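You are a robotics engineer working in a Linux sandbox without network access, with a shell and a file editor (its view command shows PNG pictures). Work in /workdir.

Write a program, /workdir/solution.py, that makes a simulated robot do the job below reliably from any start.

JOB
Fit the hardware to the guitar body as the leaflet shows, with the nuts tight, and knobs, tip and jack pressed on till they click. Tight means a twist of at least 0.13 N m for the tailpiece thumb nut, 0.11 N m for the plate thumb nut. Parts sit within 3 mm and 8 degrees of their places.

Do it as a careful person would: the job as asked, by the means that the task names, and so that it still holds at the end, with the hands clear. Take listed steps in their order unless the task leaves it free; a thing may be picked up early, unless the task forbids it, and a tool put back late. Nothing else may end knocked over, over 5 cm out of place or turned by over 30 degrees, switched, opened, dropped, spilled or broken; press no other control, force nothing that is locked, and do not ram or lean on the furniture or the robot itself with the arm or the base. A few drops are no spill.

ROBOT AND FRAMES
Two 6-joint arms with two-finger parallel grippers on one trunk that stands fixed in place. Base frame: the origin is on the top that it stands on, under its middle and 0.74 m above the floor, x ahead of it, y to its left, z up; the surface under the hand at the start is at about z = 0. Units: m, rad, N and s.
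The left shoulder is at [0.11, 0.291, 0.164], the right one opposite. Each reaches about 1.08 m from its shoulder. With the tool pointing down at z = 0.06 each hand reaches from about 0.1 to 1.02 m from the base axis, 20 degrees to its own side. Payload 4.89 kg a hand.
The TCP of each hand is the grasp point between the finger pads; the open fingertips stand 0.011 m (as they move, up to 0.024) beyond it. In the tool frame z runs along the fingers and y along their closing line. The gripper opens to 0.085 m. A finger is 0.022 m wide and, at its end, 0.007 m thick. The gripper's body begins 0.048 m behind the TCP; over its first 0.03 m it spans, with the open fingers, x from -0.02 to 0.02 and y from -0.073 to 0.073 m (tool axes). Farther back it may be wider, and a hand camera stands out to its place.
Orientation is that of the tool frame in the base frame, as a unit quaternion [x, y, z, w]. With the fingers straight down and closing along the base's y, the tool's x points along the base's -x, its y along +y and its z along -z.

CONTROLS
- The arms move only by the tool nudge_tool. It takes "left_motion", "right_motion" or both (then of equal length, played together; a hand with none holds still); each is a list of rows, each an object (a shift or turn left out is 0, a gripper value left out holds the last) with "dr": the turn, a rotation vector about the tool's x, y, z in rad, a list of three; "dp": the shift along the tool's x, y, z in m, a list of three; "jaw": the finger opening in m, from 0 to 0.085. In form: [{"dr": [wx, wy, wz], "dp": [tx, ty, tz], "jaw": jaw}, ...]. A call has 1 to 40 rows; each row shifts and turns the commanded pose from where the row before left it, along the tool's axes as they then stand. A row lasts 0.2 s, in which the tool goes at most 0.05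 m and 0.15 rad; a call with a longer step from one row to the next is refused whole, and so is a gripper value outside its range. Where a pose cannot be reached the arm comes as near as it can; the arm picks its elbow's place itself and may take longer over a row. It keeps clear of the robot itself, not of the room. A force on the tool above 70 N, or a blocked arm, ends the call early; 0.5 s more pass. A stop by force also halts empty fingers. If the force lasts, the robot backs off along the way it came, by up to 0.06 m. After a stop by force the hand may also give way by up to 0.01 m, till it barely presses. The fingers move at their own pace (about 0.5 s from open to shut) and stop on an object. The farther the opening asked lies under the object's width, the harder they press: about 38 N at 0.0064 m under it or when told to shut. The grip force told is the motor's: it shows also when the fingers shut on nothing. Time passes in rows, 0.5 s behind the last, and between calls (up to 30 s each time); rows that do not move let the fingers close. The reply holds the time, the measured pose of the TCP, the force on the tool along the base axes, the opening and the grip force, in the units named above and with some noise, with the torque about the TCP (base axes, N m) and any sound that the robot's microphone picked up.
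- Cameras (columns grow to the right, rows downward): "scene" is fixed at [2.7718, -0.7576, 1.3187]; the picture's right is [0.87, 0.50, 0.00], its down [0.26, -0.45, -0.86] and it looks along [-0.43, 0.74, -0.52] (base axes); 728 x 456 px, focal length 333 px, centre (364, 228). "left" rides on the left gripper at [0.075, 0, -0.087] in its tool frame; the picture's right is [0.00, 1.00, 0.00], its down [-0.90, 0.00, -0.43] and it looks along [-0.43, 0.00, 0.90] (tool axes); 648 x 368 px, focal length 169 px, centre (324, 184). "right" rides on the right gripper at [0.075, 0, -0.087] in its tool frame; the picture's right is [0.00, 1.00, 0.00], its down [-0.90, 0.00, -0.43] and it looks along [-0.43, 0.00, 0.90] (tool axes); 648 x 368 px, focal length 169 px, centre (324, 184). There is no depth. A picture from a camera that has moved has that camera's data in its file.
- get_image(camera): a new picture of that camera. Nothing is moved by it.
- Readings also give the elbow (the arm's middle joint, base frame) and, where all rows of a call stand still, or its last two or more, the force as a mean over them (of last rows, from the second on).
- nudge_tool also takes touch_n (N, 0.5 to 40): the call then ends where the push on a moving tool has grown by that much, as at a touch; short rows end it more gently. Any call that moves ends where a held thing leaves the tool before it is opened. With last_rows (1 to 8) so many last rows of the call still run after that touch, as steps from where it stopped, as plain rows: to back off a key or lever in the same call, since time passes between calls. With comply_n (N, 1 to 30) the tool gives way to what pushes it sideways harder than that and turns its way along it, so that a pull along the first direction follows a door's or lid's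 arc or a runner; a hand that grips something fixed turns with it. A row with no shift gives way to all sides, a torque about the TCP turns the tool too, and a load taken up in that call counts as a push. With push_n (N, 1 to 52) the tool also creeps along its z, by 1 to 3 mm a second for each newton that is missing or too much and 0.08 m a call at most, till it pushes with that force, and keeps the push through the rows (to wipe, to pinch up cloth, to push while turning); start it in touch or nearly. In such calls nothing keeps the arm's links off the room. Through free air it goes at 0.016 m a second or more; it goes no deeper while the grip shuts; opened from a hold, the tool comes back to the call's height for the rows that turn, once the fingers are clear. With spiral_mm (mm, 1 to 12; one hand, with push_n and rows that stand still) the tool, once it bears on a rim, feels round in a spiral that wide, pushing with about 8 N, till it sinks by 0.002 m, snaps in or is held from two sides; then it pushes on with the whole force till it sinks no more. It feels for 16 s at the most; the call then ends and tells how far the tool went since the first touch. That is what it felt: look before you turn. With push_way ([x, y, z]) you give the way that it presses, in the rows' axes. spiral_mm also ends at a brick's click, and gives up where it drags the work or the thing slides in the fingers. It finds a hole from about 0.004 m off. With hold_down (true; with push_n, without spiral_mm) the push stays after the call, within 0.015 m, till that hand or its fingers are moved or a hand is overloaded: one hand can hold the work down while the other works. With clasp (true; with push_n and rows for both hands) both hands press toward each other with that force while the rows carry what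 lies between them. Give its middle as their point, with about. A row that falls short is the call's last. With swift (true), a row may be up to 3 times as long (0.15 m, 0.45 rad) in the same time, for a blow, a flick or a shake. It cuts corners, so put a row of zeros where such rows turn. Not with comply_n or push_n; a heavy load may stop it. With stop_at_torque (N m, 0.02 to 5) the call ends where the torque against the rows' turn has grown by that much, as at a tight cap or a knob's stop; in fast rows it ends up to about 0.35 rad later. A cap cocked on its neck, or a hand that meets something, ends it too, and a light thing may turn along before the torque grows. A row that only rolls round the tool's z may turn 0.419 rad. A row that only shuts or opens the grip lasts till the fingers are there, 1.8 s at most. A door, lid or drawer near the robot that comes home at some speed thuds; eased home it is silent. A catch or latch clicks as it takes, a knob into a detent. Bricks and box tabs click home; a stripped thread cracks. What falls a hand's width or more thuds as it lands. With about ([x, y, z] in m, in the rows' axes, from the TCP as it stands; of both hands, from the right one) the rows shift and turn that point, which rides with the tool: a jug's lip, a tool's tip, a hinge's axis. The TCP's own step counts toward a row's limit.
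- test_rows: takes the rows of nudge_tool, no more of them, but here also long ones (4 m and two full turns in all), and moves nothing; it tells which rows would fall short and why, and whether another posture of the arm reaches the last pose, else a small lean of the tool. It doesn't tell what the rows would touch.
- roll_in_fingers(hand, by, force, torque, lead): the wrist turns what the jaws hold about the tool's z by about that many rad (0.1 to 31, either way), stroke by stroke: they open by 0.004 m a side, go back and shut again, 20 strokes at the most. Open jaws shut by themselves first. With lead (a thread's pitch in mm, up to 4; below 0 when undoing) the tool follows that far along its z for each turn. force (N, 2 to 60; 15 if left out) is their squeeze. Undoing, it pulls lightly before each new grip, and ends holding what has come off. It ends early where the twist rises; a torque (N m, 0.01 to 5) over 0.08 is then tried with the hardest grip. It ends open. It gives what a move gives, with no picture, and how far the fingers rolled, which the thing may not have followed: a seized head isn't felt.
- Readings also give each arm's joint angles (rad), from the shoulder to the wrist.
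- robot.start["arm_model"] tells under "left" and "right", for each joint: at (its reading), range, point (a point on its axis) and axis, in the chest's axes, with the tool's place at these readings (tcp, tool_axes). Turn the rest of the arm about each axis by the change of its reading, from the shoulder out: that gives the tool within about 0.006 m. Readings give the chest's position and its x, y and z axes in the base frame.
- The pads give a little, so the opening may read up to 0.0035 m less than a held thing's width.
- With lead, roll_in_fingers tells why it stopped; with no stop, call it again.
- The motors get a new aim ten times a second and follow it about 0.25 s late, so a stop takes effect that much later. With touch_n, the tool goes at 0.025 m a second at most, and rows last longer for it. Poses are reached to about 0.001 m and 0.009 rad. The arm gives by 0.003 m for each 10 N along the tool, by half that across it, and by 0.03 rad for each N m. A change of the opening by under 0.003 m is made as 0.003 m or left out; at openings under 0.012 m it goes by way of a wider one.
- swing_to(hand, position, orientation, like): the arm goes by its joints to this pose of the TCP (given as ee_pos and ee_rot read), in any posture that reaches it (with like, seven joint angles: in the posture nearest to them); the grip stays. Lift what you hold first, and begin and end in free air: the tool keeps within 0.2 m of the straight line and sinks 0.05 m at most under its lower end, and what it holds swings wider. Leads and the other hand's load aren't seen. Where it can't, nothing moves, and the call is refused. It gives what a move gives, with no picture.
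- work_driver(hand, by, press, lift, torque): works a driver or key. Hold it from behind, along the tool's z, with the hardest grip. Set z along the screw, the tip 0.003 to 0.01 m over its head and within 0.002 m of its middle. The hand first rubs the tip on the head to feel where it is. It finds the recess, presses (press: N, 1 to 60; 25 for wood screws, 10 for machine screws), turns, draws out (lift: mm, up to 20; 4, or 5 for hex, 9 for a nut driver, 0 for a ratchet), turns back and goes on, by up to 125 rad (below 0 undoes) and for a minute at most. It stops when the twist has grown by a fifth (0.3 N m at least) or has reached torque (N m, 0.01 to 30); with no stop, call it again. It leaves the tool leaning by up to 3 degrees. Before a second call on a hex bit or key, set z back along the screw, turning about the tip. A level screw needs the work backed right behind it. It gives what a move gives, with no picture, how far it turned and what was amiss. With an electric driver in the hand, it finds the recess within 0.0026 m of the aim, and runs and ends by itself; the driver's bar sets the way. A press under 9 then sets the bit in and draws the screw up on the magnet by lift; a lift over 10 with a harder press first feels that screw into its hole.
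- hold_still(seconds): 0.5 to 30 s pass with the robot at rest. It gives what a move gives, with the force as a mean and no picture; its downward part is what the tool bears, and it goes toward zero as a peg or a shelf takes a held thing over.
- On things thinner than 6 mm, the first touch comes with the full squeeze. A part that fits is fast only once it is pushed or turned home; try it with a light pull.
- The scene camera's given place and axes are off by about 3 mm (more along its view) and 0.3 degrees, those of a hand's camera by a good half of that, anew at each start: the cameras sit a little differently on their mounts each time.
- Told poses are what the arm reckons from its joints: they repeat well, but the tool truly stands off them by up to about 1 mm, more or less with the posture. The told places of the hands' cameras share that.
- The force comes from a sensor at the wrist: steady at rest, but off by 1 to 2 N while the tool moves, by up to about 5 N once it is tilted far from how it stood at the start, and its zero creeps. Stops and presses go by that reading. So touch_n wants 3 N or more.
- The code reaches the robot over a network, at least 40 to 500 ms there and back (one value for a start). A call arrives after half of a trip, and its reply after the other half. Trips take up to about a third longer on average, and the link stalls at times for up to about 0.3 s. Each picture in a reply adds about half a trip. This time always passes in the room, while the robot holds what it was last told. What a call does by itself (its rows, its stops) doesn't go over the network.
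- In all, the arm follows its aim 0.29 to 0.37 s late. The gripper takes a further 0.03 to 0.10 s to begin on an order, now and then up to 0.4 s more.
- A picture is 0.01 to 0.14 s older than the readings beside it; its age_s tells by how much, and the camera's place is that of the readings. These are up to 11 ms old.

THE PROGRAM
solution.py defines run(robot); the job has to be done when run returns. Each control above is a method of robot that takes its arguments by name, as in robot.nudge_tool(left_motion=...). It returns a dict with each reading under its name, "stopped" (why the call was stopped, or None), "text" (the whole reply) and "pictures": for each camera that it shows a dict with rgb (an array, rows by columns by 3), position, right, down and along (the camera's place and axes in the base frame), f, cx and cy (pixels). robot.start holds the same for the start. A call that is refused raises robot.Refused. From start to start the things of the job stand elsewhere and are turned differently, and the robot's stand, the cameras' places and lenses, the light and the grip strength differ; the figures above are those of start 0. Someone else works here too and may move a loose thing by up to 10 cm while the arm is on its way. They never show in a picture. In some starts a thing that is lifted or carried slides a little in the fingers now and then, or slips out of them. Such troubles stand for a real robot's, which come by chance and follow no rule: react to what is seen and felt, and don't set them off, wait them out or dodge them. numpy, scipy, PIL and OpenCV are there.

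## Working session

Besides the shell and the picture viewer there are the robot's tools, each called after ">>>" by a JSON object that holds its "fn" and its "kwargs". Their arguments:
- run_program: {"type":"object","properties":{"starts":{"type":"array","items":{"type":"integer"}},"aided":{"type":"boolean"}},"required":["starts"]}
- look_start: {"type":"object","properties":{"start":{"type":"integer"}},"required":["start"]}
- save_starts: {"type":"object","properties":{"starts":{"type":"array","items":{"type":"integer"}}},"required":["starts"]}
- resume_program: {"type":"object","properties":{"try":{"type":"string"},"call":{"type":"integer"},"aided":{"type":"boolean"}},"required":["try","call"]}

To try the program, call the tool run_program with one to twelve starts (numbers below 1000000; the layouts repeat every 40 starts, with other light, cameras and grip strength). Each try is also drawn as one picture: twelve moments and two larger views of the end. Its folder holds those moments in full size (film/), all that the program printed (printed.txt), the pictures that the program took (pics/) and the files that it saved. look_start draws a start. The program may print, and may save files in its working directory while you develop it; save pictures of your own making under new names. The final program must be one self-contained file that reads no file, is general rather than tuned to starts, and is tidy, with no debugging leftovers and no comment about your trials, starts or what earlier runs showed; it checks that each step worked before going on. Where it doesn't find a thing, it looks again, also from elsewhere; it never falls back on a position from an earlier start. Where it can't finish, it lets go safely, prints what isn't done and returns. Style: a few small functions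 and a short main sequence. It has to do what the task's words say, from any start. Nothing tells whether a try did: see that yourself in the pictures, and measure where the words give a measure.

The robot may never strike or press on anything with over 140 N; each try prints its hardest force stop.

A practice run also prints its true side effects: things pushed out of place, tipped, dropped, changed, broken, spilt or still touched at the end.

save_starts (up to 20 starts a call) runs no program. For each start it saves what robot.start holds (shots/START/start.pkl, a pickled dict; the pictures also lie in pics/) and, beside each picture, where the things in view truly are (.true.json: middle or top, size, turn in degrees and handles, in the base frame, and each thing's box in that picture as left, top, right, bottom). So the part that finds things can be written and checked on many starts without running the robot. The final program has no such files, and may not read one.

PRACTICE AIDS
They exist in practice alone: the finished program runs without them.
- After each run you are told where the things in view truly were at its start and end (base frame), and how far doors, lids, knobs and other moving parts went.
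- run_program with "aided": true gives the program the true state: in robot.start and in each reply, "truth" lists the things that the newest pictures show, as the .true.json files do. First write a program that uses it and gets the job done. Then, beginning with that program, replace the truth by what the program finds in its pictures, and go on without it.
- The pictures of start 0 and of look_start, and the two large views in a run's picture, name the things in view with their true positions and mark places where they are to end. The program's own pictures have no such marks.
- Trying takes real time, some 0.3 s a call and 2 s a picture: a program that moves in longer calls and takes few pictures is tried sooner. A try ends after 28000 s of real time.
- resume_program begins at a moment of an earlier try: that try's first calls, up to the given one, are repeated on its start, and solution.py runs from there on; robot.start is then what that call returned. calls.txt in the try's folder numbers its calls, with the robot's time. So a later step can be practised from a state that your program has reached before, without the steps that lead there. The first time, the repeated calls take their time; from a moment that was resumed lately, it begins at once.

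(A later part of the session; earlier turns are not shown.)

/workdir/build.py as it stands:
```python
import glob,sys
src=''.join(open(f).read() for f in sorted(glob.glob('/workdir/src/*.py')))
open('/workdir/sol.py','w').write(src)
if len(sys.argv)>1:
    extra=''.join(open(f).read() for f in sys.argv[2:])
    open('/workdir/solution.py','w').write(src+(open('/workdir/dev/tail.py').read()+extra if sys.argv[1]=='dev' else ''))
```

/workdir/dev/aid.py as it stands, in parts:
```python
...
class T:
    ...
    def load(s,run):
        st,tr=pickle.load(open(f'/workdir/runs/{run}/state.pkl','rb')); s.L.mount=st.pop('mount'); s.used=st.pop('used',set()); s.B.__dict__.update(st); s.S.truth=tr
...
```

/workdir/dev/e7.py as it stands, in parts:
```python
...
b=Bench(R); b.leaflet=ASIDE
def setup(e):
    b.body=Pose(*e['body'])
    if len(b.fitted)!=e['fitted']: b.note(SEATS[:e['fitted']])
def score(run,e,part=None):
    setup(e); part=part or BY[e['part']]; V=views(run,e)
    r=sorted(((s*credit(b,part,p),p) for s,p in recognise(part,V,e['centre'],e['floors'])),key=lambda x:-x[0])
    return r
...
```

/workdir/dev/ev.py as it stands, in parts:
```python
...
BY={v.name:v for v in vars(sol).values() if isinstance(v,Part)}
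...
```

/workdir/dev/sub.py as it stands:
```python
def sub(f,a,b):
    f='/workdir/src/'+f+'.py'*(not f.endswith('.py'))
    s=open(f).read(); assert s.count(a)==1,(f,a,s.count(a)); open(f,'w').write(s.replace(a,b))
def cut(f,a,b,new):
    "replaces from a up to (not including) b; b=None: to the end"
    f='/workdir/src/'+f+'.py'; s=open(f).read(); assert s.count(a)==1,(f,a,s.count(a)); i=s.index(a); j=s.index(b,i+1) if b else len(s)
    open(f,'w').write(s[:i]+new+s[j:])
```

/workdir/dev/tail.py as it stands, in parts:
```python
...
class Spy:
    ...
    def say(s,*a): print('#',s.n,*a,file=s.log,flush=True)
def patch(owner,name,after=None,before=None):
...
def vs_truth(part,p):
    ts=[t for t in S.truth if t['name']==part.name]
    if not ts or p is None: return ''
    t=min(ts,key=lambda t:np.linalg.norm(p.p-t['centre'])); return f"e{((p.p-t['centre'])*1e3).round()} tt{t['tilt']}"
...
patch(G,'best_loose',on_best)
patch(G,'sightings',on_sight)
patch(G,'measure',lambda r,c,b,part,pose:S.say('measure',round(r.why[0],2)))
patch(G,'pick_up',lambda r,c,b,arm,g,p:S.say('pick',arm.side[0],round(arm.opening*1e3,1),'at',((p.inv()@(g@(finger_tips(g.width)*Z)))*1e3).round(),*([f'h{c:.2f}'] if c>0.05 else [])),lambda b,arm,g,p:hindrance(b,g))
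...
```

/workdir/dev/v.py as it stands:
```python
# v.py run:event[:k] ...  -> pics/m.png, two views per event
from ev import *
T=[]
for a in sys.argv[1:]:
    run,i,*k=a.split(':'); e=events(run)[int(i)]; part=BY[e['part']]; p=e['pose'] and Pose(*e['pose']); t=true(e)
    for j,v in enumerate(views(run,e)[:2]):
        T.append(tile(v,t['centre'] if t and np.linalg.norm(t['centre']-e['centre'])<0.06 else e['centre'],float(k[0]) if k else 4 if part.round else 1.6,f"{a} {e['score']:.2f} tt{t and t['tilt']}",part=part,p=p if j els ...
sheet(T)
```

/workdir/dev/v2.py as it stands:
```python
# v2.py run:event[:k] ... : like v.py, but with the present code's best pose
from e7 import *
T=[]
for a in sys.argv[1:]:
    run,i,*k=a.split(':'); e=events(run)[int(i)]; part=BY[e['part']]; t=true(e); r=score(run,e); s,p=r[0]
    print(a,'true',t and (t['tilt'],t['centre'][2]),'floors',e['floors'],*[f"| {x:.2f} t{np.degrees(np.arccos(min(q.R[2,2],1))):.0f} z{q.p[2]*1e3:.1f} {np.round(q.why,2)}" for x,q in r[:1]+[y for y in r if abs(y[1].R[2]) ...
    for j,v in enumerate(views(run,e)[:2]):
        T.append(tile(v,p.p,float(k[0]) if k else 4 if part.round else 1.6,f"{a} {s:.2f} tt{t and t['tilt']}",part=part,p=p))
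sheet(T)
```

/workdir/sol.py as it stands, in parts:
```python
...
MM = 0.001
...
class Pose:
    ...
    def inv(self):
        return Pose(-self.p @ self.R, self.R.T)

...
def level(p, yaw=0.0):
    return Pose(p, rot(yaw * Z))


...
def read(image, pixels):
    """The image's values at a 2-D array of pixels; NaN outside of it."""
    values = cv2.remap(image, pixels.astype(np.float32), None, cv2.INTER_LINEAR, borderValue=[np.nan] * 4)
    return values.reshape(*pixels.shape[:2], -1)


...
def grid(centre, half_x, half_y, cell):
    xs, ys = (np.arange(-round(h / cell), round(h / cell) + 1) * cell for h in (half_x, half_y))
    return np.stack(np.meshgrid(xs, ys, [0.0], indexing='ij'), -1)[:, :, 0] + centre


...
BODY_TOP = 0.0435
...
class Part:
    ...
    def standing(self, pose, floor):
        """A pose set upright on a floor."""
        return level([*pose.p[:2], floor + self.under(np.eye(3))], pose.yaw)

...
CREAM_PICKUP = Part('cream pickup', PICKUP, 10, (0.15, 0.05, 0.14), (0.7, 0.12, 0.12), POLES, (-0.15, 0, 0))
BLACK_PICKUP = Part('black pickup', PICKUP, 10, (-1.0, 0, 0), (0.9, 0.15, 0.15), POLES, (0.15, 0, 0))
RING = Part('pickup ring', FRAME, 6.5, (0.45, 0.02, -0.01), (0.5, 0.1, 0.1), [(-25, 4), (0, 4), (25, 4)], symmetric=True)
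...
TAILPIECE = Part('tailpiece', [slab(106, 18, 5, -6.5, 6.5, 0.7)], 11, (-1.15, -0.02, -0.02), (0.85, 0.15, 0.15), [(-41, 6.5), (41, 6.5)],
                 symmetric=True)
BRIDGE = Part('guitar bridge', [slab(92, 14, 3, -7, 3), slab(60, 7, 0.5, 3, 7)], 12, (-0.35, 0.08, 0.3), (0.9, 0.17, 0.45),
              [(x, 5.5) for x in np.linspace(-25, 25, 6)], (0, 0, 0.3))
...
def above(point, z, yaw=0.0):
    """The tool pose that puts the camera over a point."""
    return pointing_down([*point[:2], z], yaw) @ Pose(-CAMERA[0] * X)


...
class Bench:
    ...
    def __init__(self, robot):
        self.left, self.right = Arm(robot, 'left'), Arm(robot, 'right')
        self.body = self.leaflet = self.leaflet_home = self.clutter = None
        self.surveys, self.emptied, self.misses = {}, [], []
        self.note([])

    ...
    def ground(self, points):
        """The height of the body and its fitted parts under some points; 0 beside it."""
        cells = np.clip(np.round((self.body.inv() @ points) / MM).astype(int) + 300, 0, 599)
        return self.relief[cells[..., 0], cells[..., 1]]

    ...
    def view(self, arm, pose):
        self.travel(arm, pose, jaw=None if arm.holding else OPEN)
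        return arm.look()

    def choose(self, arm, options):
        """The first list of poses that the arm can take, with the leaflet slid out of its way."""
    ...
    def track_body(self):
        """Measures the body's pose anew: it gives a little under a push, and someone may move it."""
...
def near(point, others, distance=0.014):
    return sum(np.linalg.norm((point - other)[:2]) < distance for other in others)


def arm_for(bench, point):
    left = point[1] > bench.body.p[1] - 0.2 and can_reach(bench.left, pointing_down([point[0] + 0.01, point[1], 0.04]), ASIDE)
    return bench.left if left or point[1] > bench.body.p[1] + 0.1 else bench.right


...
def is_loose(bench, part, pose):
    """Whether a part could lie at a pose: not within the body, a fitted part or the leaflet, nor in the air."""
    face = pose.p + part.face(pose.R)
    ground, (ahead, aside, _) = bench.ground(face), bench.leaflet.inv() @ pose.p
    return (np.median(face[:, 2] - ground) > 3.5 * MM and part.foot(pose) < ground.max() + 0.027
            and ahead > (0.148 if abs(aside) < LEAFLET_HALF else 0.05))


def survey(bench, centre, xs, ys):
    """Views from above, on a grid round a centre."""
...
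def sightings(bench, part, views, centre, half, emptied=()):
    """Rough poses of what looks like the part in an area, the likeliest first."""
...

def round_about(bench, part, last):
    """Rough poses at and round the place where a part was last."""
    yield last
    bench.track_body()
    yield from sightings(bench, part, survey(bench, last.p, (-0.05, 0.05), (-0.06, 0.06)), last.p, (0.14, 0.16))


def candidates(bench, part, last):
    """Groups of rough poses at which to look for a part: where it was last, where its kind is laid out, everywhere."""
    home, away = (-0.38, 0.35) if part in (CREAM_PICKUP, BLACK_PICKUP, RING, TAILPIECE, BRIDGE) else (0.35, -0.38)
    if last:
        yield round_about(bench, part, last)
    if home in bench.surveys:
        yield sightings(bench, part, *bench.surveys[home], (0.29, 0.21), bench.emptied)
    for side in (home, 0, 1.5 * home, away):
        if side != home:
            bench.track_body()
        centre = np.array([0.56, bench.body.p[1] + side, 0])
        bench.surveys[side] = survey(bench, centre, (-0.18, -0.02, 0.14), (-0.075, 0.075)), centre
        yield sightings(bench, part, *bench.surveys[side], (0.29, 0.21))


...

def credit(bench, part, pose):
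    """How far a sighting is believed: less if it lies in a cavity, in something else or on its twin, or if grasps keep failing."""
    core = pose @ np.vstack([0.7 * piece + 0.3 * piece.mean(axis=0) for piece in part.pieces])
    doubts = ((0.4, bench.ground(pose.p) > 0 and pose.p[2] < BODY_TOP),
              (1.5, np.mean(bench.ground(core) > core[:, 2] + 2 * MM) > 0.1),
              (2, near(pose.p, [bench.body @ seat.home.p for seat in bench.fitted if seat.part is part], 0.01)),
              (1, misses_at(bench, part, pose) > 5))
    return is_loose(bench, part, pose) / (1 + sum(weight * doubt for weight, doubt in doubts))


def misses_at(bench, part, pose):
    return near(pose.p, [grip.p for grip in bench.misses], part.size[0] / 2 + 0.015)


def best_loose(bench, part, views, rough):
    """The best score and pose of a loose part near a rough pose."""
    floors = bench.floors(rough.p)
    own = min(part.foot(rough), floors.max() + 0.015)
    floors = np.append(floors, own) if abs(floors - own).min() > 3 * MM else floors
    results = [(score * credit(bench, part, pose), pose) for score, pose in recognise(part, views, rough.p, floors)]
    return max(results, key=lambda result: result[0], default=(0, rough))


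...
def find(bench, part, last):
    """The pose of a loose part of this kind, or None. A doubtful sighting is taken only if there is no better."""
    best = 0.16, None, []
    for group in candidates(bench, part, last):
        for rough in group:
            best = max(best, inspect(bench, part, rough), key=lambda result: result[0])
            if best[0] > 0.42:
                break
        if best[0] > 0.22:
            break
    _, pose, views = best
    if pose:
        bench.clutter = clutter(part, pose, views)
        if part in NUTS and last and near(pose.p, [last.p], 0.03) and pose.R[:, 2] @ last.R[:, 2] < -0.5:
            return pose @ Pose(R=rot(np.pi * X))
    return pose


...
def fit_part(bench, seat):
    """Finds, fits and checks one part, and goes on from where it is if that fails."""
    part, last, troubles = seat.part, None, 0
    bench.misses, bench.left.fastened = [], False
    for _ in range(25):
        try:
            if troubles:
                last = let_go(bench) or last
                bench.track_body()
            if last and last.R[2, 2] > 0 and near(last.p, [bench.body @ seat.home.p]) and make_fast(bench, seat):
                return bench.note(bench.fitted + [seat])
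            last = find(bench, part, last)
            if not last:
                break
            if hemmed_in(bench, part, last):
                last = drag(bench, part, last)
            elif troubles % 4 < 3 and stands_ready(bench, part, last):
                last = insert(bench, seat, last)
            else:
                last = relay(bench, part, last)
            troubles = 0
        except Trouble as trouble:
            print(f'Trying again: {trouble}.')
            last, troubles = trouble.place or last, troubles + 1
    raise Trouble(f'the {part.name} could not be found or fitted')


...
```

View /workdir/pics/m.png

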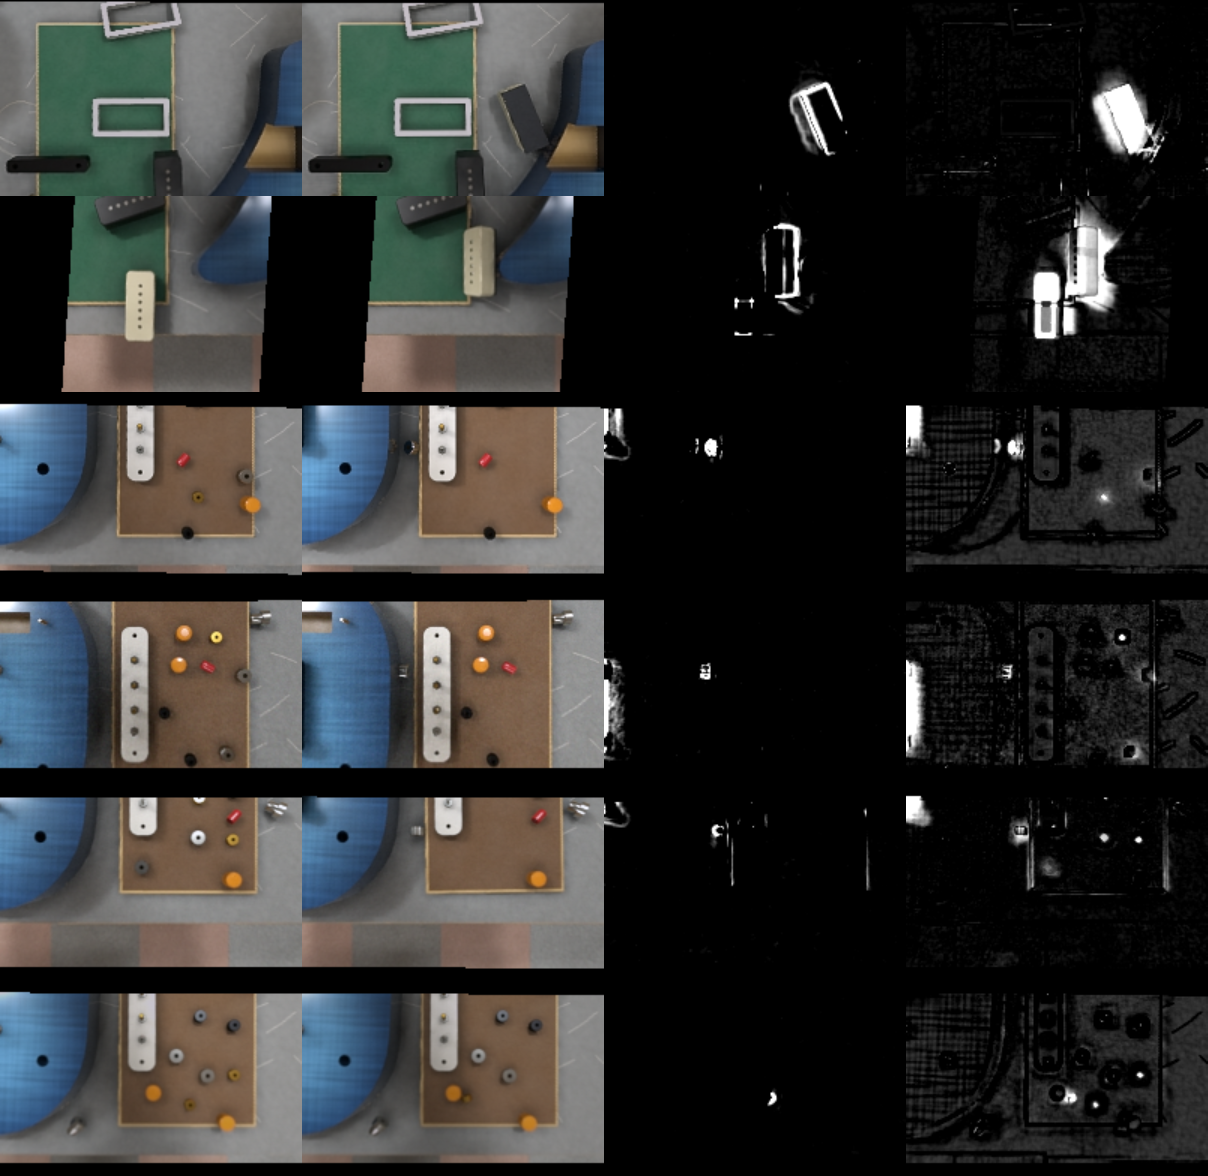

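```bash
cd /workdir/dev; python3 - <<'E'
from sub import *
cut('f_find',"def round_about(bench, part, last):","    if home in bench.surveys:",'''def home_side(part):
    """How far to the left of the body the board lies on which a part is laid out."""
    return -0.38 if part in (CREAM_PICKUP, BLACK_PICKUP, RING, TAILPIECE, BRIDGE) else 0.35


def overview(bench, part):
    """Views from high up of the way that a part will be carried, each with its arm and pose."""
    views = []
    for side in (0, 0.77 * home_side(part)):
        point = np.array([0.58, bench.body.p[1] + side, 0])
        arm = arm_for(bench, point)
        pose, = bench.choose(arm, [[above(point, 0.26, yaw)] for yaw in (np.pi / 2, -np.pi / 2, 0)])
        views.append((arm, pose, bench.view(arm, pose)))
    return views


def arrivals(bench, part):
    """Rough poses of what has turned up since the overview, told by edges that were not there; the biggest first."""
    def edges(view):
        plan = view.plan(cv2.GaussianBlur(view.colours, (0, 0), 0.8), places) * [1, 1.7, 1.7]
        return np.linalg.norm(np.gradient(plan, axis=(0, 1)), axis=(0, 3))

    blobs = []
    for arm, pose, old in bench.overview:
        places = grid([*old.camera.p[:2], 0.012], 0.28, 0.2, 2 * MM)
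        places[..., 2] += BODY_TOP * (bench.ground(places) > 0)
        before = cv2.dilate(np.nan_to_num(edges(old), nan=9), np.ones((5, 5)))
        fresh = edges(bench.view(arm, *bench.choose(arm, [[pose]]))) > 1.2 * before + 0.035
        count, labels = cv2.connectedComponents(cv2.dilate(np.uint8(fresh), np.ones((round(part.size[1] / (2 * MM)),) * 2)))
        blobs += [places[fresh & (labels == label)] for label in range(1, count)]
    poses = []
    for points in sorted((points for points in blobs if len(points) > 4), key=len, reverse=True):
        middle, (x, y, _) = (points.min(axis=0) + points.max(axis=0)) / 2, np.linalg.eigh(np.cov(points.T))[1][:, -1]
        poses.append(part.standing(level(middle, np.arctan2(y, x)), bench.ground(middle)))
    return [pose for pose in poses if is_loose(bench, part, pose)][:4]


def traces(bench, part, last):
    """The place where a part was last, and then the places that have changed."""
    yield last
    bench.track_body()
    bench.arrivals = arrivals(bench, part)
    yield from bench.arrivals


def candidates(bench, part, last):
    """Groups of rough poses at which to look for a part: by its traces, round them, where it is laid out, everywhere."""
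    home = home_side(part)
    if last:
        yield traces(bench, part, last)
        yield sightings(bench, part, survey(bench, last.p, (-0.05, 0.05), (-0.06, 0.06)), last.p, (0.14, 0.16))
''')
sub('f_find',"for side in (home, 0, 1.5 * home, away):","for side in (home, 0, 1.5 * home, -home):")
cut('f_find',"def credit(bench, part, pose):","def misses_at",'''def credit(bench, part, score, pose):
    """How far a sighting is believed: more where something has turned up; less if it lies in a cavity, in something
    else or on its twin, or if grasps keep failing."""
    core = pose @ np.vstack([0.7 * piece + 0.3 * piece.mean(axis=0) for piece in part.pieces])
    new = near(pose.p, [arrival.p for arrival in bench.arrivals], 0.008 + part.size[0] / 4) > 0
    doubts = ((0.4, bench.ground(pose.p) > 0 and pose.p[2] < BODY_TOP),
              (1.5, np.mean(bench.ground(core) > core[:, 2] + 2 * MM) > 0.1),
              (2, near(pose.p, [bench.body @ seat.home.p for seat in bench.fitted if seat.part is part], 0.01)),
              (1, misses_at(bench, part, pose) > 5))
    return (score + 0.17 * new) * is_loose(bench, part, pose) / (1 + sum(weight * doubt for weight, doubt in doubts))


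''')
sub('f_find',"[(score * credit(bench, part, pose), pose) for","[(credit(bench, part, score, pose), pose) for")
sub('f_find',"    best = 0.16, None, []\n","    best, bench.arrivals = (0.16, None, []), []\n")
sub('e_bench',"        self.surveys, self.emptied, self.misses = {}, [], []","        self.surveys, self.overview, self.arrivals, self.emptied, self.misses = {}, [], [], [], []")
sub('h_fit',"    bench.misses, bench.left.fastened = [], False\n","    bench.overview, bench.misses, bench.left.fastened = overview(bench, part), [], False\n")
s=open('e7.py').read().replace("s*credit(b,part,p)","credit(b,part,s,p)"); open('e7.py','w').write(s)
s=open('tail.py').read().replace("patch(G,'sightings',on_sight)","""patch(G,'sightings',on_sight)
patch(G,'arrivals',lambda r,c,b,part:S.say('arrivals',*[((b.body.inv()@p.p)*1e3).round()[:2] for p in r],vs_truth(part,r[0]) if r else ''))"""); open('tail.py','w').write(s)
E
cd ..; python3 build.py; cd dev; cat > t31.py <<'E'
from e7 import *
for a in sys.argv[1:]:
    run,i,j=a.split(':'); S=pickle.load(open(f'/workdir/runs/{run}/sights.pkl','rb')); A,B=S[int(i)],S[int(j)]; setup(B); part=BY[B['part']]
    VA,VB=views(run,A),views(run,B); t=[np.array(t['centre']) for t in B['truth'] if t['tilt']>15 ] or [np.array(B['truth'][0]['centre'])]; t=t[0]
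    k=np.argmin([np.linalg.norm((v.camera.p+[0.02,0,0]-t)[:2]*[2,1]) for v in VB]); old,new=VA[k],VB[k]
    b.overview=[(b.left,None,old)]; b.choose=lambda arm,o:o[0]; b.view=lambda arm,p:new
    print(a,[(((p.p-t)*1e3).round(),round(np.degrees(p.yaw))) for p in arrivals(b,part)])
E
python3 t31.py 031_start31:0:3 031_start39:0:3 031_start32:9:17 030_start17:8:21 030_start36:4:24 030_start31:7:15; OMP_NUM_THREADS=1 python3 v2.py 031_start39:5 031_start39:32 031_start39:12 030_start5:5 031_start39:16 031_start39:17 031_start31:18 | cut -c1-170
```

```text
031_start31:0:3 [(array([ 2., -9.,  0.]), -173), (array([ 94., -87.,   0.]), 0)]
031_start39:0:3 [(array([ 21., -11.,  -9.]), 162)]
031_start32:9:17 [(array([  -9., -113.,   40.]), -91), (array([ 1.,  2., -3.]), -161)]
030_start17:8:21 [(array([  44., -106.,   56.]), 172), (array([ 3.,  3., -3.]), 180)]
030_start36:4:24 [(array([30., 11., -3.]), -162), (array([ -10., -121.,   40.]), -102), (array([ 52., 203.,  -3.]), -179), (array([-16.,  57.,  -3.]), 127)]
030_start31:7:15 [(array([  1.,   4., -12.]), 166)]
031_start39:5 true (57, 0.023) floors [0.     0.0435 0.009 ] | 0.45 t56 z22.1 [0.83 0.79 1.87] | 0.15 t90 z17.5 [0.48 0.78 0.5 ]
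031_start39:32 true (57, 0.023) floors [0.    0.009] | 0.07 t1 z8.7 [0.58 0.62 2.32] | 0.05 t0 z14.0 [0.25 0.59 2.19]
031_start39:12 true (0, 0.023) floors [ 0.      0.009  -0.0176] | 0.24 t7 z3.1 [0.97 0.57 2.61] | 0.13 t90 z17.5 [0.56 0.5  0.5 ]
030_start5:5 true (90, 0.061) floors [0.0435 0.0585] | 0.37 t90 z61.0 [0.69 0.92 0.5 ] | 0.37 t90 z61.0 [0.69 0.92 0.5 ]
031_start39:16 true (57, 0.023) floors [0.    0.009] | 0.32 t180 z23.0 [0.63 0.97 0.5 ] | 0.32 t180 z23.0 [0.63 0.97 0.5 ]
031_start39:17 true (0, 0.023) floors [0.    0.009] | 0.52 t0 z23.0 [0.64 0.97 4.28] | 0.52 t0 z23.0 [0.64 0.97 4.28]
031_start31:18 true (0, 0.023) floors [0.    0.009] | 0.68 t180 z14.0 [0.91 0.99 0.5 ] | 0.68 t180 z14.0 [0.91 0.99 0.5 ]
```

```bash
cd /workdir; ls; wc -l src/*.py; cat build.py; cat dev/drops.py
```

```text
__pycache__
build.py
dev
devlib.py
mlib.py
pics
runs
shots
sol.py
solution.py
src
src_028
src_029
src_030
src_031
start0
vlib.py
  283 src/a_core.py
  143 src/b_arm.py
  116 src/c_body.py
  226 src/d_parts.py
  174 src/e_bench.py
  216 src/f_find.py
  194 src/g_hold.py
  175 src/h_fit.py
 1527 total
import glob,sys
src=''.join(open(f).read() for f in sorted(glob.glob('/workdir/src/*.py')))
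open('/workdir/sol.py','w').write(src)
if len(sys.argv)>1:
    extra=''.join(open(f).read() for f in sys.argv[2:])
    open('/workdir/solution.py','w').write(src+(open('/workdir/dev/tail.py').read()+extra if sys.argv[1]=='dev' else ''))
LIMIT,SEAT_LIMIT,DROP_P=4300,800,0.17
```

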